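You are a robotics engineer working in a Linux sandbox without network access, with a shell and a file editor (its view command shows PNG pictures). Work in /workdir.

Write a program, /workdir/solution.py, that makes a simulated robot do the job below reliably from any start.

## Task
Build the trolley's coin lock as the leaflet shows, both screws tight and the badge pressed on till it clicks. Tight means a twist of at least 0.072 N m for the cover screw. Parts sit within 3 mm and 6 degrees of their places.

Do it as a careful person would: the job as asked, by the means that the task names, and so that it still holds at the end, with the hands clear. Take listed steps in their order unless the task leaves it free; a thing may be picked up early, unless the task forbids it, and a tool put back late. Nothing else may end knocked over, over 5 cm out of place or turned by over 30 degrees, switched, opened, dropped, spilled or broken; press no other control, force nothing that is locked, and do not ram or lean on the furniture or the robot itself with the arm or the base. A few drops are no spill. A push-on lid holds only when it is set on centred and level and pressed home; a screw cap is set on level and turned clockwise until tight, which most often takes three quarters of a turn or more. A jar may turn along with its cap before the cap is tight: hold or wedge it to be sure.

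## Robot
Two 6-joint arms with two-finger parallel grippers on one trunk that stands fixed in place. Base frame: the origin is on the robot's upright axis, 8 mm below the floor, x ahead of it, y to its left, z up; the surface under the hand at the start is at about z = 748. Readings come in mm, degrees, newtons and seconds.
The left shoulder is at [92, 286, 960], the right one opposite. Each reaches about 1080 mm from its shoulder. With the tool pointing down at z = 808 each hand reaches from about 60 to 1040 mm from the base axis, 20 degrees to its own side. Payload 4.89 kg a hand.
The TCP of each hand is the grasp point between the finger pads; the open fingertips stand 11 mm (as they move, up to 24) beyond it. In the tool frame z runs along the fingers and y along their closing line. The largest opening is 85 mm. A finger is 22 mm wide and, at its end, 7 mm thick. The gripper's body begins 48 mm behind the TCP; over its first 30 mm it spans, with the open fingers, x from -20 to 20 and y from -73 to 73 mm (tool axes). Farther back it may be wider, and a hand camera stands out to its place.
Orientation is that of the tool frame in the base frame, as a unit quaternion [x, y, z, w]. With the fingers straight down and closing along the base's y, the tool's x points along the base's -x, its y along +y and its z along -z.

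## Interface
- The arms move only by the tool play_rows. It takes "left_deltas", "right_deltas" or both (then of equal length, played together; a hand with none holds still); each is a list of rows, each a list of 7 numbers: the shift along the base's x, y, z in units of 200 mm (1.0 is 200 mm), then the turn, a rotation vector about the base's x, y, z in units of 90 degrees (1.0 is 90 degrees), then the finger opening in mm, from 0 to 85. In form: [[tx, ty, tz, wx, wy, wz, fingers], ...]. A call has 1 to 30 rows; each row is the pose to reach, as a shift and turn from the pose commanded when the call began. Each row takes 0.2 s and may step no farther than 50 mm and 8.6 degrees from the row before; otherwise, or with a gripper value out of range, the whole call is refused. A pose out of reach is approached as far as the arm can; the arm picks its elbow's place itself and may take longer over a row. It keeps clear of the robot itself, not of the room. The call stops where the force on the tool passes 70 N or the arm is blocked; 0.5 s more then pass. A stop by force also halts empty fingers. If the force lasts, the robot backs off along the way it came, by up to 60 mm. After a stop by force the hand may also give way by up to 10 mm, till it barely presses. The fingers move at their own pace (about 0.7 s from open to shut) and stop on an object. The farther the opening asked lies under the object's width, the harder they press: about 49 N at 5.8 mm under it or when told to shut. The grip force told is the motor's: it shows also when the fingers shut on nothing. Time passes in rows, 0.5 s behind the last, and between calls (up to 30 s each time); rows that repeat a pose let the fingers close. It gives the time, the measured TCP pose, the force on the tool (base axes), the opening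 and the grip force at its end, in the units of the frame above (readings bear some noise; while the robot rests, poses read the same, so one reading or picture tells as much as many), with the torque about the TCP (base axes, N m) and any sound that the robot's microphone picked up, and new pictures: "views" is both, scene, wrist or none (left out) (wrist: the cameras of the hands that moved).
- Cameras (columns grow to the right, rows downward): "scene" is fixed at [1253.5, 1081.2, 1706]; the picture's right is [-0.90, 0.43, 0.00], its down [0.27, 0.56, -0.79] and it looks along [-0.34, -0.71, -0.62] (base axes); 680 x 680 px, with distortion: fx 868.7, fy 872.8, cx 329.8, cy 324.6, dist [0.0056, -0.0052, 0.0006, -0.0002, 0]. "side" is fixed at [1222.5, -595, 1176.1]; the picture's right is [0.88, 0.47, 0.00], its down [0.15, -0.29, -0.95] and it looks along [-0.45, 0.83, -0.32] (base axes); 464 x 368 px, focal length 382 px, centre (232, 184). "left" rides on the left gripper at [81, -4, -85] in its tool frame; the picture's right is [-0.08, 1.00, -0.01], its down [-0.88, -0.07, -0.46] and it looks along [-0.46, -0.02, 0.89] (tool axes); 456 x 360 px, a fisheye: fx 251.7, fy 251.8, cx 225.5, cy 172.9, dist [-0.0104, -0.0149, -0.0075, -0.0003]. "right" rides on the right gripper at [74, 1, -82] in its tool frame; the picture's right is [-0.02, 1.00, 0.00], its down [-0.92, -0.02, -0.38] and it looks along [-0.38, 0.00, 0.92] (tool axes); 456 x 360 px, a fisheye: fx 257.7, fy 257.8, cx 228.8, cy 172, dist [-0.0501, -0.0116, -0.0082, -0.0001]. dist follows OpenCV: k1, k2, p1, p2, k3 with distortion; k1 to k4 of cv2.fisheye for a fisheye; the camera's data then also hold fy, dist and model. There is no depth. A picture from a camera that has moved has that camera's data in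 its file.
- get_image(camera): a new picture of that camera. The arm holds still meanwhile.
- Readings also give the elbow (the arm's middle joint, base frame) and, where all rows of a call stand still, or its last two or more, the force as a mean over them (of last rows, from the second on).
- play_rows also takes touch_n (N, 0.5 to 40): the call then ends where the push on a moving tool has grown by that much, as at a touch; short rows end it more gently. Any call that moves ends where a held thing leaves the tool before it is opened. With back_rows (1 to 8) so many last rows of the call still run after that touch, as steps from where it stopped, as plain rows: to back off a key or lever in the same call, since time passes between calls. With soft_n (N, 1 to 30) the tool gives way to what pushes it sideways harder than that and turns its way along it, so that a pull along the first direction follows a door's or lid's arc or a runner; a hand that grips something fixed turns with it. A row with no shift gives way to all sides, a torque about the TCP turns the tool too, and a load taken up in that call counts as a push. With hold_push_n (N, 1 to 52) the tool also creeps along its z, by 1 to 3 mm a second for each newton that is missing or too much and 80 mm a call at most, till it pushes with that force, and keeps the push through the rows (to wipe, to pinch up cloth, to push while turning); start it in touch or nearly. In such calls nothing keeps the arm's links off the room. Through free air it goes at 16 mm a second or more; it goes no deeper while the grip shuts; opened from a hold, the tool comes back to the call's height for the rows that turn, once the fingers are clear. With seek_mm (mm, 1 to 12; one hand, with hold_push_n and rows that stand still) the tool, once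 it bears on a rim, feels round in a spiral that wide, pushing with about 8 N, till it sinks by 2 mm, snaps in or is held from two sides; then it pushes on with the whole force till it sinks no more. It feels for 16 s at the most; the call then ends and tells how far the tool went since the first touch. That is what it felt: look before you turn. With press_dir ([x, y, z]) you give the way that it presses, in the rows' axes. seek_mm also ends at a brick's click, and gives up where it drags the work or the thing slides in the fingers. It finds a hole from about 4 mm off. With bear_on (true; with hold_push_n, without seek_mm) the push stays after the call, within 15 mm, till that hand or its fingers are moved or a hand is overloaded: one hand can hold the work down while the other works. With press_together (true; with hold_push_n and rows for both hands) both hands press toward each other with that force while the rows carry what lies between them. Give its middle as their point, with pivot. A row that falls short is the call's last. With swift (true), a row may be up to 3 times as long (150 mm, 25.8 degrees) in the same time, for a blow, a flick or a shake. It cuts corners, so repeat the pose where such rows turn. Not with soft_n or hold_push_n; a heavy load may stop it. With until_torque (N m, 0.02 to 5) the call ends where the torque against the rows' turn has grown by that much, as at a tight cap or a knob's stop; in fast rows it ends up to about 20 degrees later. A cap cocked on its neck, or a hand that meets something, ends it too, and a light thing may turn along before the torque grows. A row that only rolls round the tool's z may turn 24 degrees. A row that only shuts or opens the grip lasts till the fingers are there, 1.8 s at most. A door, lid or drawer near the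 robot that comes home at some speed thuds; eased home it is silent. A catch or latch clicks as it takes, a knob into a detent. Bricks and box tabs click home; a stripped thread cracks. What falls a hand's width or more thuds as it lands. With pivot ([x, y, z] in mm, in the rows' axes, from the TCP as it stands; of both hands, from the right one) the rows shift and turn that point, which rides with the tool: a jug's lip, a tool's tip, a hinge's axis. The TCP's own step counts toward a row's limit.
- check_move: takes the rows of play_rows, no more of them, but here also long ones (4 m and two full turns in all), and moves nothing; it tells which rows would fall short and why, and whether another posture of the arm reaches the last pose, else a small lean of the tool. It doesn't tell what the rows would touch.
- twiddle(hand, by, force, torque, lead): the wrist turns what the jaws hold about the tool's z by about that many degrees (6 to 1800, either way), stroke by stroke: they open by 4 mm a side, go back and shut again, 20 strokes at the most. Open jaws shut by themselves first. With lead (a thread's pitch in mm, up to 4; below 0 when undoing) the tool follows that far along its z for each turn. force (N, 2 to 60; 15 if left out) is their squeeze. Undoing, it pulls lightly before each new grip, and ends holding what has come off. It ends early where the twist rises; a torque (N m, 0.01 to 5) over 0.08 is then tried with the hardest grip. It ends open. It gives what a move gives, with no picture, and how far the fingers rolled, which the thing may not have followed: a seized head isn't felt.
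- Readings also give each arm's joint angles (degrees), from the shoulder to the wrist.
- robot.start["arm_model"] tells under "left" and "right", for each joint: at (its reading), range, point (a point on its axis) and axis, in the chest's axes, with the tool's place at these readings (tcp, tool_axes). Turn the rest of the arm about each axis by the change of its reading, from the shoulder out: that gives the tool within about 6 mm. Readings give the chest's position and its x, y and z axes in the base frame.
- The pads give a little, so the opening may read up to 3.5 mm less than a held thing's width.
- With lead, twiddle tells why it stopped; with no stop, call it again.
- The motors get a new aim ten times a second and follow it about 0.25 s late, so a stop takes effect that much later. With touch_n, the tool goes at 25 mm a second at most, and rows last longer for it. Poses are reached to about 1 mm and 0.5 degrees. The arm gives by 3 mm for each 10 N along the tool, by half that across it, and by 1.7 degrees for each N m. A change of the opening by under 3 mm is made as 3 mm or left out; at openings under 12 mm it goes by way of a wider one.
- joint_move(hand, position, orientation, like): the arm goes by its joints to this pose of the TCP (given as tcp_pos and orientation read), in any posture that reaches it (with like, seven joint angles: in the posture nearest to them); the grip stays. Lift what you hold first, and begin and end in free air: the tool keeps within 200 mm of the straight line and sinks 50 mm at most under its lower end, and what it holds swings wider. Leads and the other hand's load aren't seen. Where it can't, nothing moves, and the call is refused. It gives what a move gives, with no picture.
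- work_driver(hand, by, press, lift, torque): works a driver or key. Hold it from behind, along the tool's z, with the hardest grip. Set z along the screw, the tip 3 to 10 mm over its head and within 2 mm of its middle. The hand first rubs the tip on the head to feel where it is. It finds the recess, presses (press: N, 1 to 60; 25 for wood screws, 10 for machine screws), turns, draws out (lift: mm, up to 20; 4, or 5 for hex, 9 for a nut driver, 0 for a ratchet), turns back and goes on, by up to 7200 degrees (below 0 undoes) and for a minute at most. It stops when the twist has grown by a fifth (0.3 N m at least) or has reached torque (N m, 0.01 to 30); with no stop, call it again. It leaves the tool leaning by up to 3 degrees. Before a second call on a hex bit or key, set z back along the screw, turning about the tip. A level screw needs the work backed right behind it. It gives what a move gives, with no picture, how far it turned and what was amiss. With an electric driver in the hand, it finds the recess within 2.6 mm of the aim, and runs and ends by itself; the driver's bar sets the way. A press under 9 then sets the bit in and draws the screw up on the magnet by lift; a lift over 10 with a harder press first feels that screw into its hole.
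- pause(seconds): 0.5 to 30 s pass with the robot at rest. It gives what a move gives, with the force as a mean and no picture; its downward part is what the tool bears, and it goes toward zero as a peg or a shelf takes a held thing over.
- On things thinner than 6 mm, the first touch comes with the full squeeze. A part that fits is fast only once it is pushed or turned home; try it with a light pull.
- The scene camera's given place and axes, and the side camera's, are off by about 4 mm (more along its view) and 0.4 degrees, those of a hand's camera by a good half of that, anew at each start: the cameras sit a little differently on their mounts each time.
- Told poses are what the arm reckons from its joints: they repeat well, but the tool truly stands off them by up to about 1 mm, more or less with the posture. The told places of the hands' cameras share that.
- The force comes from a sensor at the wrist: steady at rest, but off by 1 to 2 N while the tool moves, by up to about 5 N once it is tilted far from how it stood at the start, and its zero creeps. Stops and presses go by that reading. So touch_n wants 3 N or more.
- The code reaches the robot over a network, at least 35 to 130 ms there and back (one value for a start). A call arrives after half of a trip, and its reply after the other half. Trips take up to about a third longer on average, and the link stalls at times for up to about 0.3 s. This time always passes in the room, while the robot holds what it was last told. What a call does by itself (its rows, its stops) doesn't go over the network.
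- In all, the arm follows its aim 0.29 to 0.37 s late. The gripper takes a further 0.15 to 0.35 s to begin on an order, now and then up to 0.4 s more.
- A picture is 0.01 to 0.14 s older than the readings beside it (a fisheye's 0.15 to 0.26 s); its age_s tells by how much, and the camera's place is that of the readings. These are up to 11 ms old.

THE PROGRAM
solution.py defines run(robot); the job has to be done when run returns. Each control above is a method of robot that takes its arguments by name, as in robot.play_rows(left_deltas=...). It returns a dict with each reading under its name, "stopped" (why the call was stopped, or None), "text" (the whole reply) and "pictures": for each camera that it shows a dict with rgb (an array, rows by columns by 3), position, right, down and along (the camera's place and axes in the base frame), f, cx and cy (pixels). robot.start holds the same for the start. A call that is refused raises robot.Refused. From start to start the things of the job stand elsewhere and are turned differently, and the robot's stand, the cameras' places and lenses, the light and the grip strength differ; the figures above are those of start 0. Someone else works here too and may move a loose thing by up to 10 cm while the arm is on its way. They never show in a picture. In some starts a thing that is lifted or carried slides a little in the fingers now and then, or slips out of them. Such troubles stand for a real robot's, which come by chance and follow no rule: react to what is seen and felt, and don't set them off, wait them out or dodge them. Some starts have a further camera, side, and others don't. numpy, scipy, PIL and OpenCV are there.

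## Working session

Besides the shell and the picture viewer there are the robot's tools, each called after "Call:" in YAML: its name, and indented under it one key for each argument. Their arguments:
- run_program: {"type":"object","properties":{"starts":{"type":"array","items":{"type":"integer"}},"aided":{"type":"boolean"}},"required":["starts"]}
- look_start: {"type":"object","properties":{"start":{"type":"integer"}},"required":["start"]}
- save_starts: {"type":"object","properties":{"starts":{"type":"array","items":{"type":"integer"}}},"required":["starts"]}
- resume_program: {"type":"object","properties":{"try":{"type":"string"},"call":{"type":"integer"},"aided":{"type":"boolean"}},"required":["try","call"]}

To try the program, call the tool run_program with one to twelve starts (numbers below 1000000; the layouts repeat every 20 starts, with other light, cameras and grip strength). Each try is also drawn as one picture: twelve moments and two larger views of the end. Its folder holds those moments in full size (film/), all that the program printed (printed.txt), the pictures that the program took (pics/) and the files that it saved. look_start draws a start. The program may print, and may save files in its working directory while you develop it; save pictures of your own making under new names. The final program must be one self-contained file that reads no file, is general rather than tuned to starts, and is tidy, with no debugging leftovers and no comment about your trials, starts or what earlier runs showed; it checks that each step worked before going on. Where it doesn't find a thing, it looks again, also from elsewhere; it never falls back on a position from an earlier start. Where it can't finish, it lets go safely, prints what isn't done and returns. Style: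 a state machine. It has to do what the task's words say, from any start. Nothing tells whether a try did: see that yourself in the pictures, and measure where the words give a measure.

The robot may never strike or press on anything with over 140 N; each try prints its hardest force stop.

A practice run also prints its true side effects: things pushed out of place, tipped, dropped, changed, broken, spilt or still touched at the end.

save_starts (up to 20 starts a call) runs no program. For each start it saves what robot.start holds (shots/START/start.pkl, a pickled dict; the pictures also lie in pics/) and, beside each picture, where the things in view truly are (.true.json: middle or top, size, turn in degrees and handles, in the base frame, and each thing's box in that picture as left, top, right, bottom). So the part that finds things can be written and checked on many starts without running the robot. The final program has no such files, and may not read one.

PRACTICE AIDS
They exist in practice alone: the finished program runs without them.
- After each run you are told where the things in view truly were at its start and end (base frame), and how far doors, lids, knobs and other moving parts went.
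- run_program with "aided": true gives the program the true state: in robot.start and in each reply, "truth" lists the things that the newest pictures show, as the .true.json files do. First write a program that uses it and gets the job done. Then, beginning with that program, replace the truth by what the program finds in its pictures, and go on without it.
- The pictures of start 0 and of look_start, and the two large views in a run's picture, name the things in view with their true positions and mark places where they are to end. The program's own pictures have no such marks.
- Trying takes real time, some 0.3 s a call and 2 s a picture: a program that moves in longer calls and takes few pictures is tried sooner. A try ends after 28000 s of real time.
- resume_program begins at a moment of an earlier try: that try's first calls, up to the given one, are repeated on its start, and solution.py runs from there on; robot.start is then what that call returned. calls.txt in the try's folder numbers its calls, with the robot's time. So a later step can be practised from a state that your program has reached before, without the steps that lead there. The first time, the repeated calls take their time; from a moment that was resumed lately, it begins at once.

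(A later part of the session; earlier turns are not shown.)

Call:
resume_program:
  try: "019_start45"
  call: 242
  aided: true

```text
start 45: the program ran to its end; ended at 582 s after 38 calls; force stops 0; side effects: none; picture: runs/021_start45/film.png
truly, at the start (base frame, mm): coin drawer middle [871.0, -27.0, 752.0], turned 51.0 degrees; locking slide middle [662.0, -147.0, 752.0], turned -112.0 degrees; chain anchor middle [827.0, 471.0, 752.0], turned -156.0 degrees; pawl buffer middle [834.0, 369.0, 756.0], turned 99.0 degrees; pawl middle [796.0, -17.0, 750.0], turned 56.0 degrees; pawl buffer middle [827.0, 414.0, 756.0], turned 99.0 degrees; pawl middle [850.0, 59.0, 750.0], turned -71.0 degrees; guide plate middle [912.0, -224.0, 750.0], turned 79.0 degrees; lock cover middle [718.0, 354.0, 759.0], turned 102.0 degrees; cover screw middle [848.0, 281.0, 765.0], turned 99.0 degrees; cover screw middle [841.0, 325.0, 765.0], turned 99.0 degrees; coin badge middle [771.0, -88.0, 750.0], turned -174.0 degrees; electric cross screwdriver middle [668.0, 461.0, 904.0], turned 99.0 degrees; way bar (green end pushed in: it drives in; red: o middle [672.0, 462.0, 853.0], slid to 5.0 (shut -5.0, open 5.0); cross screwdriver middle [652.0, 545.0, 846.0], turned 99.0 degrees; electric cross screwdriver shaft middle [667.0, 461.0, 800.0], turned to 0.0 degrees (shut 0.0, open 360.0)
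truly, at the end (base frame, mm): coin drawer middle [801.0, 161.0, 807.0], turned 99.0 degrees; chain anchor middle [702.0, 145.0, 807.0], turned 99.0 degrees; lock cover middle [758.0, 154.0, 819.0], turned 99.0 degrees; cover screw middle [771.0, 177.0, 821.0], turned 98.0 degrees; cover screw middle [778.0, 137.0, 821.0], turned 100.0 degrees; coin badge middle [733.0, 150.0, 835.0], turned 99.0 degrees; electric cross screwdriver middle [668.0, 461.0, 904.0], turned 99.0 degrees; cross screwdriver middle [652.0, 545.0, 846.0], turned 99.0 degrees; way bar (green end pushed in: it drives in; red: o middle [672.0, 462.0, 853.0], slid to 5.0 (shut -5.0, open 5.0); stock carton middle [623.0, -366.0, 802.0], turned 146.0 degrees; electric cross screwdriver shaft middle [667.0, 461.0, 800.0], turned to 0.0 degrees (shut 0.0, open 360.0); stock carton middle [442.0, 604.0, 783.0], turned 76.0 degrees
truly, parts that move: way bar (green end pushed in: it drives in; red: o slides from -5 (shut) to 5 (open) mm: 5 at the start, 5 to 5 on the way, 5 at the end; electric cross screwdriver shaft turns from 0 (shut) to 360 (open) degrees: 0 at the start, 0 to 0 on the way, 0 at the end
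Trouble: row 1 steps farther than a row can; nothing moved
10 36.164516210797274 [-0.5 -0.9 10.2]
20 35.96451621079723 [-5.5  1.4 20.9]
35 34.7645162107973 [-10.3   0.3  34.9]
52 34.56451621079725 [-14.7   1.5  53. ]
```

```bash
cd /workdir && cat runs/021_start45/trace.txt | cut -c1-200; head -8 runs/021_start45/calls.txt; tail -42 runs/021_start45/calls.txt | head -12
```

```text
fetch_driver coin badge call 242 t 500
  take left cost 0 stance [667 461 934 189   0   0] (0, 0, 185)
  w 68.8/45 F 0.1 
  TROUBLE row 1 steps farther than a row can; nothing moved
recover coin badge call 249 t 511
plan coin badge call 250 t 513
  take left cost 0 stance [770 -88 772  96   0   0] (0, 0, 8.5)
  w 34.0/34 F 92.6 (2.7,0,-0.8)
  #6 load w34.0 0.90(-0.2,-0.1,0)(0,0,-0.2) true(-1.2,-0.2,-0.8)y-0t0
  lower (-0.3,-2.5,3.0) F (-0.3,-0.2,1.4)
    > the left tool went since the first touch: [0.9, 2.8, -1.9]
  release (0.9,0,1.3) F (-1.6,-0.6,1.2)
  #7 seated 0.95 (0.2,0.1,1.6) true(1.6,0.2,2.3)y-0t0
press_badge  call 268 t 556
    > heard: snap
finish  call 279 t 577
END calls 280 pics 9 t 582 real 94
1 0.1 s get_image
2 0.1 s get_image
3 2.2 s play_rows
4 4.1 s play_rows
5 5.8 s play_rows
6 9.3 s play_rows
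7 11.1 s play_rows
8 11.2 s get_image
238 493.6 s play_rows
239 495.8 s play_rows
240 498.1 s play_rows
241 500.3 s play_rows
242 500.4 s get_image
243 502.4 s play_rows
244 502.4 s get_image
245 509.1 s play_rows
246 509.1 s get_image
247 511.0 s play_rows
248 511.1 s get_image
249 512.7 s play_rows
```

```bash
cd /workdir && wc -l src/* dev/* && ls runs
```

```text
     82 src/a_geometry.py
    132 src/b_shapes.py
     64 src/c_kinematics.py
    164 src/d_view.py
     99 src/d_vsearch.py
     54 src/e_things.py
    119 src/f_room.py
    148 src/g_arm.py
     62 src/h_parts.py
    117 src/i_grasps.py
    142 src/j_bench.py
    113 src/k_hands.py
    212 src/m_job.py
      0 dev/__pycache__
     98 dev/ba.py
     74 dev/camlib.py
     74 dev/collect.py
      8 dev/lib.py
     54 dev/mv.py
     33 dev/phys.py
      5 dev/res.sh
     14 dev/show.py
    112 dev/tracer.py
     66 dev/world.py
   2046 totalwc: dev/__pycache__: Is a directory
```

```bash
cd /workdir && cat src/a_geometry.py src/b_shapes.py src/c_kinematics.py
```

```text
# ---------------------------------------------------------------------------
# Poses: 4 x 4 matrices, in mm and degrees
# ---------------------------------------------------------------------------


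def shift(x=0.0, y=0.0, z=0.0):
    pose = np.eye(4)
    pose[:3, 3] = x, y, z
    return pose


def turn(x=0.0, y=0.0, z=0.0):
    """The pose that turns by the rotation vector (x, y, z)."""
    pose = np.eye(4)
    pose[:3, :3] = cv2.Rodrigues(np.radians([float(x), float(y), float(z)]))[0]
    return pose


def level(x, y, z, yaw):
    return shift(x, y, z) @ turn(z=yaw)


def inverse(pose):
    result = np.eye(4)
    result[:3, :3] = pose[:3, :3].T
    result[:3, 3] = -pose[:3, 3] @ pose[:3, :3]
    return result


def carry(pose, points):
    """Points given in the pose's frame, in the frame that the pose is given in."""
    return np.asarray(points, float) @ pose[:3, :3].T + pose[:3, 3]


def rotation_of(pose):
    return Rotation.from_matrix(pose[:3, :3]).as_rotvec(degrees=True)


def yaw_of(pose):
    return math.degrees(math.atan2(pose[1, 0] - pose[0, 1], pose[0, 0] + pose[1, 1]))


def tilt_of(pose):
    return math.degrees(math.acos(min(1.0, max(-1.0, pose[2, 2]))))


def upright(pose, point=(0, 0, 0)):
    """The pose set upright about a point of its own."""
    return level(*carry(pose, point), yaw_of(pose)) @ shift(*np.negative(point))


def wrap(angle, period=360.0):
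    return (angle + period / 2) % period - period / 2


def norm(vectors):
    return np.linalg.norm(vectors, axis=-1)


def unit(vectors):
    vectors = np.asarray(vectors, float)
    return vectors / np.maximum(norm(vectors), 1e-12)[..., None]


DOWN = turn(y=180)


def tool_poses(stances):
    """The tool poses for rows of x, y, z, yaw and lean: pointing down, turned, then leant by a level rotation vector."""
    stances = np.asarray(stances, float).reshape(-1, 6)
    nothing = np.zeros(len(stances))
    leans, yaws = np.c_[stances[:, 4:], nothing], np.c_[nothing, nothing, stances[:, 3]]
    poses = np.tile(np.eye(4), (len(stances), 1, 1))
    poses[:, :3, :3] = (Rotation.from_rotvec(leans, degrees=True) * Rotation.from_rotvec(yaws, degrees=True)).as_matrix()
    poses[:, :3, 3] = stances[:, :3]
    return poses @ DOWN


def lean_of(tool):
    """The level rotation vector that leans a tool away from pointing down."""
    axis = tool[:3, 2]
    return unit([axis[1], -axis[0]]) * math.degrees(math.atan2(math.hypot(*axis[:2]), -axis[2]))
# ---------------------------------------------------------------------------
# Shapes: upright prisms that are added or cut away, and their edges
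# ---------------------------------------------------------------------------


def box(x0, x1, y0, y1):
    x0, x1, y0, y1 = min(x0, x1), max(x0, x1), min(y0, y1), max(y0, y1)
    return np.array([[x0, y0], [x1, y0], [x1, y1], [x0, y1]], float)


def oblong(x, y, length, width):
    return box(x - length / 2, x + length / 2, y - width / 2, y + width / 2)


def disc(x, y, diameter, corners=24):
    angles = np.arange(corners) * 2 * np.pi / corners
    return np.stack([np.cos(angles), np.sin(angles)], 1) * diameter / 2 + [x, y]


def solid(outline, low, high):
    return np.asarray(outline, float), low, high, True


def hollow(outline, low, high):
    return np.asarray(outline, float), low, high, False


def outline_edges(outline, z):
    ring = np.c_[outline, np.full(len(outline), z)]
    return np.stack([ring, np.roll(ring, -1, 0)], 1)


def side_normals(outline):
    sides = np.roll(outline, -1, 0) - outline
    return unit(np.c_[sides[:, 1], -sides[:, 0], np.zeros(len(sides))])


def wireframe(prisms, marks):
    """All edges as pairs of ends, with the normals of the two faces that meet there."""
    ends, faces = [], []
    for outline, low, high, _ in prisms:
        sides = side_normals(outline)
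        up = np.tile([0.0, 0.0, 1.0], (len(outline), 1))
        bottom, top = outline_edges(outline, low), outline_edges(outline, high)
        ends += [bottom, top, np.stack([bottom[:, 0], top[:, 0]], 1)]
        faces += [np.stack(pair, 1) for pair in ((sides, -up), (sides, up), (np.roll(sides, 1, 0), sides))]
    for outline, z in marks:
        ends.append(outline_edges(np.asarray(outline, float), z))
        faces.append(np.tile([0.0, 0.0, 1.0], (len(outline), 2, 1)))
    return np.concatenate(ends), np.concatenate(faces)


class Shape:
    """A rigid thing made of convex upright prisms; marks are outlines printed on a top face.

    tint is its colour: the logarithms of red over green, and of blue over those two.
    """

    def __init__(self, prisms, marks=(), tint=(0, 0), spacing=1.5, cell=0.25):
        self.prisms, self.tint, self.cell = prisms, np.array(tint, float), cell
        self.corners = np.concatenate([outline_edges(o, z)[:, 0] for o, *zs, adds in prisms if adds for z in zs])
        self.low, self.high = self.corners.min(0), self.corners.max(0)
        self.middle, self.radius = (self.low + self.high) / 2, norm(self.high - self.low) / 2
        self._map_heights()
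        self._sample_edges(*wireframe(prisms, marks), spacing)

    @staticmethod
    def _within(outline, points):
        normals = side_normals(outline)[:, :2]
        return (points[..., :2] @ normals.T <= (outline * normals).sum(1)).all(-1)

    def _map_heights(self):
        spans = [np.arange(self.low[i] - self.cell / 2, self.high[i] + self.cell, self.cell) for i in (0, 1)]
        grid = np.stack(np.meshgrid(*spans, indexing="ij"), -1)
        self.floor, self.roof = np.full(grid.shape[:2], 1e6), np.full(grid.shape[:2], -1e6)
        for outline, low, high, adds in self.prisms:
            here = self._within(outline, grid)
            if adds:
                self.floor[here] = np.minimum(self.floor[here], low)
                self.roof[here] = np.maximum(self.roof[here], high)
            else:
                from_above, from_below = here & (self.roof <= high), here & (self.floor >= low)
                self.roof[from_above] = np.minimum(self.roof[from_above], low)
                self.floor[from_below] = np.maximum(self.floor[from_below], high)
        inner = np.dstack([grid, self.roof])[ndimage.distance_transform_edt(self.roof > self.floor) * self.cell > 2]
        self.tops = inner[np.linspace(0, len(inner) - 1, 60).astype(int)]

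    def _holds_exactly(self, points):
        inside = np.zeros(points.shape[:-1], bool)
        for outline, low, high, adds in self.prisms:
            inside[self._within(outline, points) & (points[..., 2] > low) & (points[..., 2] < high)] = adds
        return inside

    def _sample_edges(self, ends, faces, spacing):
        """Keeps the stretches of the wireframe that are true creases, limbs of round faces, or print."""
        counts = np.maximum(1, np.round(norm(ends[:, 1] - ends[:, 0]) / spacing)).astype(int)
        edge = np.repeat(np.arange(len(ends)), counts)
        part = np.concatenate([(np.arange(n) + 0.5) / n for n in counts])[:, None]
        points = ends[edge, 0] * (1 - part) + ends[edge, 1] * part
        first, second = faces[edge, 0], faces[edge, 1]
        bend = (first * second).sum(1)
        printed, smooth = bend > 0.9999, (bend > 0.8) & (bend <= 0.9999)
        probes = np.stack([unit(a * first + b * second) for a in (1, -1) for b in (1, -1)], 1)
        filled = self._holds_exactly(points[:, None] + 0.05 * probes)
        keep = printed | np.where(smooth, filled[:, 0] != filled[:, 3], filled.sum(1) % 2 == 1)
        outward = np.where(printed[:, None], first, unit((probes * ~filled[..., None]).sum(1)))
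        self.edge, self.part, self.points = edge[keep], part[keep], points[keep]
        self.tangents = unit(ends[:, 1] - ends[:, 0])[self.edge]
        self.faces, self.smooth, self.printed, self.outward = faces[self.edge], smooth[keep], printed[keep], outward[keep]

    def holds(self, points):
        """Which points, given in the shape's own frame, lie in its material."""
        cells = np.floor((points[..., :2] - self.low[:2]) / self.cell).astype(int) + 1
        i, j = (np.clip(cells[..., k], 0, self.roof.shape[k] - 1) for k in (0, 1))
        return (points[..., 2] > self.floor[i, j]) & (points[..., 2] < self.roof[i, j])

    def hides(self, points, eye):
        """Which points the shape hides from an eye; all in the shape's own frame."""
        rays = unit(eye - points) + 1e-9
        near, far = (self.low - points) / rays, (self.high - points) / rays
        enter = np.maximum(np.minimum(near, far).max(1), 0)
        leave = np.minimum(np.maximum(near, far).min(1), norm(eye - points))
        hidden = leave > enter
        steps = enter[hidden, None] + (leave - enter)[hidden, None] * np.linspace(0.02, 0.99, 32) ** 1.5
        hidden[hidden] = self.holds(points[hidden, None] + steps[..., None] * rays[hidden, None]).any(1)
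        return hidden

    def seen_from(self, eye):
        """The indices of the edge points that show from an eye in the shape's own frame."""
        facing = np.einsum("nki,ni->nk", self.faces, eye - self.points)
        shown = np.flatnonzero(~self.smooth | (facing[:, 0] * facing[:, 1] < 0))
        return shown[~self.hides(self.points[shown] + 1.2 * self.cell * self.outward[shown], eye)]
# ---------------------------------------------------------------------------
# An arm's kinematics and the room that it takes up
# ---------------------------------------------------------------------------


class Linkage:
    """Closed-form kinematics of one arm with its elbow up, from the robot's own arm model."""

    JOINTS = [0, 1, 3, 4, 5, 6]

    def __init__(self, model, chest):
        points, axes = np.array(model["point"]), np.array(model["axis"])
        across = axes[1]
        self.base = points[0] + chest
        self.offsets = (points[[1, 3, 6]] - points[0]) @ across
        flat = points - np.outer(points @ across, across)
        self.upper, self.fore = norm(flat[3] - flat[1]), norm(flat[4] - flat[3])
        out = (points[6] - points[5]) @ axes[5]
        self.wrist = abs(out)
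        self.hand = norm(np.array(model["tcp"]) - points[5] - out * axes[5])
        self.signs = np.sign([axes[0, 2], axes[6] @ np.array(model["tool_axes"])[2]])
        self.limits = np.array(model["range"])[self.JOINTS]

    def solve(self, tools):
        """For N tool poses: the reach to spare (mm), the joint angles, and balls that cover the links."""
        tools = np.asarray(tools).reshape(-1, 4, 4)
        along = tools[:, :3, 2]
        hub = tools[:, :3, 3] - self.hand * along - self.base
        radius = np.maximum(norm(hub[:, :2]), abs(self.offsets[2]) + 1)
        heading = np.arctan2(hub[:, 1], hub[:, 0]) - np.arcsin(self.offsets[2] / radius)
        out = np.stack([np.cos(heading), np.sin(heading), 0 * heading], 1)
        across = np.stack([-np.sin(heading), np.cos(heading), 0 * heading], 1)
        link = unit(np.cross(along, across))
        wrist = hub - self.wrist * link
        far, high = (wrist * out).sum(1), wrist[:, 2]
        span = np.hypot(far, high)
        bend = np.arccos(np.clip((span**2 - self.upper**2 - self.fore**2) / (2 * self.upper * self.fore), -1, 1))
        lift = np.arctan2(far, high) - np.arctan2(self.fore * np.sin(bend), self.upper + self.fore * np.cos(bend))
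        pitch = np.arctan2(link[:, 2], (link * out).sum(1))
        swing = np.arccos(np.clip((along * across).sum(1) * np.sign(self.offsets[2]), -1, 1))
        roll = np.arctan2((link * tools[:, :3, 1]).sum(1), -(link * tools[:, :3, 0]).sum(1))
        joints = np.degrees(
            np.stack([heading * self.signs[0], lift, bend, lift + bend + pitch, swing, roll * self.signs[1]], 1))
        to_limit = np.minimum(joints - self.limits[:, 0], self.limits[:, 1] - joints).min(1)
        spare = np.minimum(self.upper + self.fore - span, 4 * to_limit)

        elbow = self.upper * (out * np.sin(lift)[:, None] + np.outer(np.cos(lift), [0, 0, 1]))
        first, second, third = (offset * across for offset in self.offsets)
        side = np.sign(self.offsets[2]) * across
        tip = elbow + (wrist - third - elbow) * (1 + 48 / self.fore)
        bars = [(first + 24 * side + 0.5 * elbow, first + 24 * side + elbow, 6, 64),
                (first - 24 * side + 0.5 * elbow, first - 24 * side + elbow, 6, 64),
                (elbow + 0.5 * first, elbow + second, 3, 58), (elbow + second, tip + second, 18, 40),
                (wrist - third + second - 20 * side, wrist, 7, 42), (wrist - 12 * link, hub + 12 * link, 6, 42),
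                (hub - 20 * along, hub + 120 * along, 6, 42)]
        centres = np.concatenate([np.linspace(a, b, n, axis=1) for a, b, n, _ in bars], 1) + self.base
        radii = np.concatenate([[r] * n for _, _, n, r in bars])
        return spare, joints, centres, radii

    def stance(self, tool):
        """A tool pose as a row for tool_poses, with the yaw counted the way that the wrist turns to it."""
        lean, joints = lean_of(tool), self.solve(tool)[1][0]
        rough = joints[0] * self.signs[0] - joints[5] * self.signs[1]
        return np.r_[tool[:3, 3], rough + wrap(yaw_of(turn(*-lean) @ tool @ DOWN) - rough), lean]
```

```bash
cd /workdir && cat src/d_view.py src/d_vsearch.py src/e_things.py
```

```text
# ---------------------------------------------------------------------------
# Pictures, and fitting a shape's edges to them
# ---------------------------------------------------------------------------


class View:
    """One picture with its camera. blinds are the crates that may stand before the lens."""

    def __init__(self, picture, correction=np.eye(4), blinds=()):
        self.rgb = np.asarray(picture["rgb"], np.uint8)
        self.told = shift(*picture["position"])
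        left, _, right = np.linalg.svd(np.array([picture[axis] for axis in ("right", "down", "along")], float).T)
        self.told[:3, :3] = left @ right
        self.pose = self.told @ correction
        self.focal = np.array([picture["f"], picture.get("fy", picture["f"])], float)
        self.centre = np.array([picture["cx"], picture["cy"]], float)
        self.fisheye = picture.get("model") == "fisheye"
        self.dist = np.r_[picture.get("dist", []), np.zeros(5)][:5]
        self.blinds = list(blinds)
        smooth = cv2.GaussianBlur(self.rgb.astype(np.float32), (0, 0), 0.5)
        self.slopes = [cv2.Scharr(smooth, -1, *order) / 32 for order in ((1, 0), (0, 1))]

    @property
    def eye(self):
        return self.pose[:3, 3]

    def within(self, frame):
        """The same picture, with its camera given in another frame."""
        other = copy.copy(self)
        other.pose, other.blinds = inverse(frame) @ self.pose, [(into @ frame, half) for into, half in self.blinds]
        return other

    def project(self, points, pose=None):
        local = carry(inverse(self.pose if pose is None else pose), points)
        k = self.dist
        if self.fisheye:
            radius = np.maximum(np.hypot(local[..., 0], local[..., 1]), 1e-9)
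            angle = np.minimum(np.arctan2(radius, local[..., 2]), 1.3)
            square = angle * angle
            bent = angle * (1 + square * (k[0] + square * (k[1] + square * (k[2] + square * k[3]))))
            return local[..., :2] * (bent / radius)[..., None] * self.focal + self.centre
        depth = np.maximum(local[..., 2], 1e-6)
        x, y = np.clip(local[..., 0] / depth, -1.2, 1.2), np.clip(local[..., 1] / depth, -1.2, 1.2)
        square = x * x + y * y
        gain = 1 + square * (k[0] + square * (k[1] + square * k[4]))
        bent = [x * gain + 2 * k[2] * x * y + k[3] * (square + 2 * x * x),
                y * gain + 2 * k[3] * x * y + k[2] * (square + 2 * y * y)]
        return np.stack(bent, -1) * self.focal + self.centre

    def covers(self, pixels, margin=3):
        """Which pixels lie in the picture and, for a fisheye, in its lit circle."""
        size = np.array(self.rgb.shape[1::-1])
        inside = ((pixels > margin) & (pixels < size - 1 - margin)).all(-1)
        return inside & (norm(pixels - self.centre) < 0.51 * size[0] - margin) if self.fisheye else inside

    def sees(self, points, blinds=()):
        """Which points lie in the picture with nothing known in front of them."""
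        seen = self.covers(self.project(points))
        for into, half in [*self.blinds, *blinds]:
            eye = carry(into, self.eye)
            rays = carry(into, points[seen]) - eye + 1e-9
            near, far = (-half - eye) / rays, (half - eye) / rays
            enter, leave = np.minimum(near, far).max(-1), np.maximum(near, far).min(-1)
            seen[seen] = np.maximum(enter, 0) >= np.minimum(leave, 1)
        return seen

    def colours(self, points):
        return sample(self.rgb, self.project(points)).astype(np.float32)


def sample(image, pixels, way=cv2.INTER_LINEAR):
    flat = np.asarray(pixels, np.float32).reshape(-1, 2)
    rows = np.concatenate([flat, np.zeros((512 - len(flat) % 512, 2), np.float32)]).reshape(-1, 512, 2)
    values = cv2.remap(image, rows, None, way, borderMode=cv2.BORDER_REPLICATE)
    return values.reshape(-1, *image.shape[2:])[:len(flat)].reshape(*np.shape(pixels)[:-1], *image.shape[2:])


class EdgeMatch:
    """Where a picture shows an edge next to each visible edge point of a shape."""

    def __init__(self, view, shape, pose, reach, blinds=()):
        index = shape.seen_from(carry(inverse(pose), view.eye))
        self.index = index[view.sees(carry(pose, shape.points[index]), blinds)]
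        self.view, self.points = view, shape.points[self.index]
        pixels = view.project(carry(pose, self.points))
        along = view.project(carry(pose, self.points + 0.1 * shape.tangents[self.index])) - pixels
        scale = view.focal[0] / norm(carry(pose, shape.middle) - view.eye)
        length = np.minimum(norm(along) / (0.1 * scale), 1.0)
        along = unit(along)
        self.normals = np.stack([-along[:, 1], along[:, 0]], 1)

        steps = np.arange(-reach - 0.5, reach + 0.6, 0.5)
        line = pixels[:, None] + steps[:, None] * self.normals[:, None]
        patch = line[None] + np.array([-1.0, 0.0, 1.0])[:, None, None, None] * along[:, None]
        dx, dy = (sample(slope, patch, cv2.INTER_CUBIC).mean(0) for slope in view.slopes)
        across = norm(dx * self.normals[:, None, :1] + dy * self.normals[:, None, 1:])
        lengthwise = norm(dx * along[:, None, :1] + dy * along[:, None, 1:])
        inner = across[:, 1:-1]
        peaks = (inner >= across[:, :-2]) & (inner > across[:, 2:]) & (inner > 1.5 * lengthwise[:, 1:-1])
        appeal = peaks * inner / (inner + 12) * np.exp(-0.5 * (steps[1:-1] / (0.8 * reach)) ** 2)
        rows, best = np.arange(len(pixels)), appeal.argmax(1)
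        before, top, after = (across[rows, best + k] for k in range(3))
        offset = steps[best + 1] + 0.25 * (before - after) / np.minimum(before - 2 * top + after, -1e-6)
        self.found = pixels + np.clip(offset, -reach - 1, reach + 1)[:, None] * self.normals
        self.strength = peaks[rows, best] * top**4 / (top**4 + 4.0**4)
        self.share = length * np.where(self._crowded(pixels, along), 0.25, 1.0)

    def _crowded(self, pixels, along):
        """Points whose edge blurs into a neighbouring parallel one."""
        crowded = np.zeros(len(pixels), bool)
        a, b = cKDTree(pixels).query_pairs(3.2, output_type="ndarray").T
        apart = np.abs(((pixels[a] - pixels[b]) * self.normals[a]).sum(1))
        close = (np.abs((along[a] * along[b]).sum(1)) > 0.98) & (apart > 0.5) & (apart < 2.6)
        crowded[a[close]] = crowded[b[close]] = True
        return crowded

    def errors(self, pose, camera=None):
        return ((self.view.project(carry(pose, self.points), camera) - self.found) * self.normals).sum(1)


def settle(errors_at, values, spread, weights, scale):
    """Robust least squares on pixel errors, with the values held near zero by their spread."""
    errors = errors_at(values)
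    slopes = np.stack([(errors_at(values + step) - errors) / 0.01 for step in 0.01 * np.eye(len(values))], 1)
    stiffness, change = 1 / np.square(spread), np.zeros(len(values))
    for _ in range(5):
        trust = weights / (1 + ((errors + slopes @ change) / scale) ** 2) ** 2
        change = -np.linalg.solve((slopes.T * trust) @ slopes + np.diag(stiffness),
                                  slopes.T @ (trust * errors) + stiffness * values)
    return values + change


def nudged(pose, values, centre=(0, 0, 0)):
    """The pose shifted along, and turned about, the base's axes through a point of its own."""
    about = shift(*carry(pose, centre))
    return shift(*values[:3]) @ about @ turn(*values[3:6]) @ inverse(about) @ pose


def support_of(matches, errors):
    """The share of the expected edges that the pictures show where they should be."""
    share = np.concatenate([match.share for match in matches])
    strength = np.concatenate([match.strength for match in matches])
    return float((share * strength * np.exp(-0.5 * (errors / 0.8) ** 2)).sum() / (share.sum() + 2))


def fit(shape, guess, views, spread, reaches=(4, 3, 2, 1.5), blinds=()):
    """Moves a guessed pose onto the edges in the views. Returns the pose and its support (0 to 1)."""
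    values = np.zeros(6)

    def errors_at(trial):
        pose = nudged(guess, trial, shape.middle)
        return np.concatenate([match.errors(pose) for match in matches])

    for reach in reaches:
        matches = [EdgeMatch(view, shape, nudged(guess, values, shape.middle), reach, blinds) for view in views]
        weights = np.concatenate([match.share * match.strength for match in matches])
        values = settle(errors_at, values, np.asarray(spread, float), weights, 0.7 * reach)
    return nudged(guess, values, shape.middle), support_of(matches, errors_at(values))


def best_fit(shape, guesses, views, spread, blinds=()):
    """Fits from the most promising of several guesses."""
    rough = max((fit(shape, guess, views, spread, (5, 3), blinds) for guess in guesses), key=lambda result: result[1])
    return fit(shape, rough[0], views, spread, blinds=blinds)
# ---------------------------------------------------------------------------
# Searching pictures for a shape
# ---------------------------------------------------------------------------

ON_TABLE = (3, 3, 0.01, 0.01, 0.01, 5)
CUBE_RIM = np.concatenate([np.linspace(a, b, 10) for a, b in outline_edges(box(-1, 1, -1, 1), 1)])
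CUBE_FACES = np.array([np.roll(CUBE_RIM * side, axis, 1) for axis in range(3) for side in (1, -1)])


def open_pixels(view, crates):
    """Which pixels of a view show neither its own gripper nor one of the crates."""
    mask = view.covers(np.indices(view.rgb.shape[1::-1]).T).astype(np.uint8, order="C")
    for into, half in [*view.blinds, *crates]:
        for face in view.project(carry(inverse(into), CUBE_FACES * half)):
            cv2.fillPoly(mask, [np.round(face).astype(np.int32)], 0)
    return cv2.erode(mask, np.ones((3, 3)))


def nearest_views(views, points, crates=(), count=3):
    """The views that show most of the points, from closest by."""
    merits = [view.sees(points, crates).mean() ** 2 / norm(view.eye - points.mean(0)) for view in views]
    return [views[i] for i in np.argsort(merits)[::-1][:count] if merits[i] > 0.55 * max(merits)]


def tones(colours):
    """Colours as their tint and their brightness, all logarithmic."""
    return np.log(colours + 5.0) @ np.array([[1, -1, 0], [-1 / 2, -1 / 2, 1], [1 / 3, 1 / 3, 1 / 3]]).T


def likeness(shape, pose, views, crates=()):
    """How well the colour at a pose goes with the shape's own, also where a gleam pales it, from 0 to 1."""
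    points = carry(pose, shape.tops)
    colours = np.concatenate([view.colours(points[view.sees(points, crates)]) for view in views] + [np.zeros((0, 3))])
    if not len(colours):
        return 0.0
    miss = norm(tones(np.median(colours, 0))[:2] - np.outer(np.linspace(0.5, 1.3, 9), shape.tint)).min()
    return 1 / (1 + (miss / (0.3 + 0.25 * norm(shape.tint))) ** 6)


class Sweep:
    """The level edges that some views show over a patch of the table, leaving out what the crates cover."""

    def __init__(self, views, middle, half, cell, crates=()):
        self.views, self.cell, self.crates, self.spectra = views, cell, crates, {}
        counts = [fft.next_fast_len(int(2 * h / cell)) for h in np.broadcast_to(half, 2)]
        self.grid = (np.moveaxis(np.indices(counts), 0, -1) - np.divide(counts, 2)) * cell + middle[:2]
        self.tensors = []
        for view in views:
            dx, dy = view.slopes
            tensor = np.stack([dx * dx, dx * dy, dy * dy], -1).sum(2)
            tensor /= tensor[..., :1] + tensor[..., 2:] + 50
            self.tensors.append(np.dstack([tensor, np.ones_like(dx[..., 0])]) * open_pixels(view, crates)[..., None])

    def spectrum(self, z):
        """The Fourier transform of the edges at a height, each given by twice the angle of its normal."""
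        if z not in self.spectra:
            edges, weights = 0, 0.05
            for view, tensor in zip(self.views, self.tensors):
                pixels = view.project(np.insert(self.grid, 2, z, -1)).astype(np.float32)
                (xu, yu), (xv, yv) = (np.moveaxis(slope, -1, 0) for slope in np.gradient(pixels, axis=(0, 1)))
                xx, xy, yy, shown = np.moveaxis(cv2.remap(tensor, pixels, None, cv2.INTER_LINEAR), -1, 0)
                x, y, weight = xu + 1j * xv, yu + 1j * yv, np.abs(xu * yv - xv * yu)
                doubled = xx * x * x + 2 * xy * x * y + yy * y * y
                edges, weights = edges + doubled * (weight * (xx + yy) / (np.abs(doubled) + 1e-6)), weights + weight * shown
            self.spectra[z] = fft.fft2(edges / weights)
        return self.spectra[z]

    def guesses(self, shape, rest, yaws, count):
        """Scored poses at which the shape's upper edges show; rest gives its height and the face that it lies on."""
        eyes = carry(inverse(rest), np.c_[disc(0, 0, 3000, 5), np.full(5, 5000)])
        index = functools.reduce(np.intersect1d, [shape.seen_from(eye) for eye in eyes])
        index = index[np.abs(shape.tangents[index] @ rest[2, :3]) < 0.3]
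        rest = shift(*-carry(rest, shape.middle)[:2]) @ rest
        points, tangents = carry(rest, shape.points[index]), shape.tangents[index] @ rest[:2, :3].T @ [1, 1j]
        heights = np.round(points[:, 2] / (2 * self.cell)) * 2 * self.cell
        best, best_yaw = np.zeros((2, *self.grid.shape[:2]))
        for yaw in np.arange(*yaws, min(12, 150 * self.cell / shape.radius)):
            cells, product = np.round(carry(turn(z=yaw), points)[:, :2] / self.cell).astype(int), 0
            for z in np.unique(heights):
                stamp = np.zeros(best.shape, np.complex64)
                np.add.at(stamp, tuple(cells[heights == z].T), -(tangents[heights == z] * 1j ** (yaw / 90)) ** 2)
                product = product + self.spectrum(z) * fft.fft2(stamp).conj()
            scores = fft.ifft2(product).real / len(points)
            best, best_yaw = np.maximum(best, scores), np.where(scores > best, yaw, best_yaw)
        peaks = sorted(zip(*np.nonzero((best == ndimage.maximum_filter(best, 7)) & (best > 0.1))), key=lambda at: -best[at])
        return [(level(*self.grid[at], 0, best_yaw[at]) @ rest, best[at]) for at in peaks[:count]]

    def find(self, shape, rest, yaws=(0, 360), spread=ON_TABLE, count=4):
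        """Fitted poses of the shape with their merits (0 to 1), the best first."""
        hopes, found = [], []
        for pose, score in self.guesses(shape, rest, yaws, 10 * count):
            views = nearest_views(self.views, carry(pose, shape.tops), self.crates)
            hopes.append((score * likeness(shape, pose, views, self.crates), pose, views))
        for hope, pose, views in sorted(hopes, key=lambda entry: -entry[0])[:count]:
            if hope > 0.05:
                turned = [nudged(pose, (0, 0, 0, 0, 0, yaw), shape.middle) for yaw in np.arange(0, yaws[1] - yaws[0], 90)]
                pose, support = best_fit(shape, turned, views, spread, self.crates)
                found.append((pose, support * likeness(shape, pose, views, self.crates)))
        return sorted(found, key=lambda entry: -entry[1])
# ---------------------------------------------------------------------------
# The things of the job. A part's frame is the one it has in the lock:
# x toward the drawer, z up, with the origin on its underside.
# ---------------------------------------------------------------------------

SIDES = (1, -1)
FLOOR_HEIGHT = 60.0
POCKET_DEPTH = 5.0


def rounded_square(half, radius):
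    angles = np.radians([90 * k + a for k in range(4) for a in np.linspace(1, 89, 5)])
    ring = np.stack([np.cos(angles), np.sin(angles)], 1)
    return np.sign(ring) * (half - radius) + radius * ring


HOUSING = Shape(
    [solid(oblong(0, 0, 124.8, 66.8), -12.8, 0)]
    + [solid(box(x0, x1, side * y, side * 33.4), 0, 3.5)
       for side in SIDES for x0, x1, y in ((-62.4, 62.4, 29.4), (-62.4, -58.4, 7), (58.4, 62.4, 17))]
    + [solid(disc(-2, side * 12.5, 4), 0, 14) for side in SIDES]
    + [hollow(oblong(17, side * 20, 5.1, 5.1), -9, 0) for side in SIDES]
    + [hollow(oblong(*pocket), -POCKET_DEPTH, 0) for pocket in (
        (-44, 0, 12.8, 16.8), (-12, 0, 36.8, 10.8), (33, 0, 36.8, 18.8), (-24, 21.2, 8.6, 8.6), (-24, -21.2, 8.6, 8.6))])
ANCHOR = Shape([solid(oblong(0, 0, 12, 16), 0, 15), solid(box(-19.7, -5, -3.75, 3.75), 6.5, 10),
                solid(disc(-24, 0, 12.7), 7.4, 9.4), hollow(disc(-24, 0, 8), 7.4, 9.4)],
               tint=(-0.55, -0.16), spacing=1)
SLIDE = Shape([solid(oblong(0, 0, 36, 10), 0, 15)], [(oblong(x, 0, 2, 7.7), 15) for x in (-8, 8)], spacing=1)
BUFFER = Shape([solid(disc(0, 0, 8), 0, 16)], tint=(0.58, -1.05), spacing=1)
PAWL = Shape([solid(disc(0, 0, 12), 0, 10.4), solid([[0, -3.7], [0, 3.7], [-27, 3], [-30, 0], [-27, -3]], 0, 10.4),
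              hollow(disc(0, 0, 4.6), 0, 10.4)], tint=(0.24, -1.25), spacing=1)
PLATE = Shape([solid(box(-30, -5.7, -15.4, 15.4), 0, 1.4), solid(oblong(0, 0, 11.4, 35.4), 0, 1.4),
               solid(box(-26, -2, -1, 1), 1.4, 9.5)] + [hollow(disc(0, side * 12.5, 5.6), 0, 1.4) for side in SIDES],
              spacing=1)
DRAWER = Shape([solid(oblong(0, 0, 36, 18), 0, 5), solid(box(-20.6, 40, -13.9, 13.9), 5, 14.6),
                hollow(disc(25, 0, 24.5, 36), 12.5, 14.6)], tint=(0.85, -0.5))
COVER = Shape([solid(oblong(0, 0, 116, 58), 0, 24), solid(oblong(-26, 0, 31.2, 41.3), 24, 27),
               hollow(oblong(-26, 0, 24.7, 34.6), 24, 27), hollow(box(50, 58, -15.7, 15.7), 0, 10.4)]
              + [hollow(disc(17, side * 20, 5.9), 0, 24) for side in SIDES], tint=(-0.32, 0.63))
SCREW = Shape([solid(disc(0, 0, 4.5), 0, 30), solid(disc(0, 0, 9), 30, 33)], spacing=1)
ARROW = np.array([[-8, -1.4], [0.4, -1.4], [0.4, -4.7], [8.6, 0], [0.4, 4.7], [0.4, 1.4], [-8, 1.4]]) + [0, 8.3]
BADGE = Shape([solid(oblong(0, 0, 24, 34), 0, 11)], [(disc(0, -5.8, 15.4), 11), (disc(0, -5.8, 11.5), 11), (ARROW, 11)],
              tint=(0.16, -1.3), spacing=1)
STRIP = Shape([solid(box(-15, 15, -20, 63), 0, 17), solid(box(-15, 15, 63, 155), 0, 7.8)]
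              + [hollow(oblong(0, y, size, size), 3, 17) for y, size in ((0, 5.5), (45, 5.5), (90, 9.4), (135, 9.4))])
CROSS = np.concatenate([np.array([[5.2, -1.3], [5.2, 1.3], [1.3, 1.3]]) @ turn(z=-90 * k)[:2, :2] for k in range(4)])
DRIVER = Shape([solid(rounded_square(20.4, 5), 116, 217.5), solid(disc(0, 0, 5), 0, 116)], [(CROSS, 220.7)],
               tint=(1.04, -1.15))
PAD = Shape([solid(np.r_[rounded_square(10.85, 4)[:10] - [0, 10.85], [[-10.85, -37], [10.85, -37]]], -3.25, 3.25)])
LEAFLET_SLOPE = turn(y=60)


def leaflet_shape(width):
    return Shape([solid(box(-0.707 * width, 0, -width / 2, width / 2), -1, 0)], tint=(0, -0.15), spacing=6, cell=2)
```

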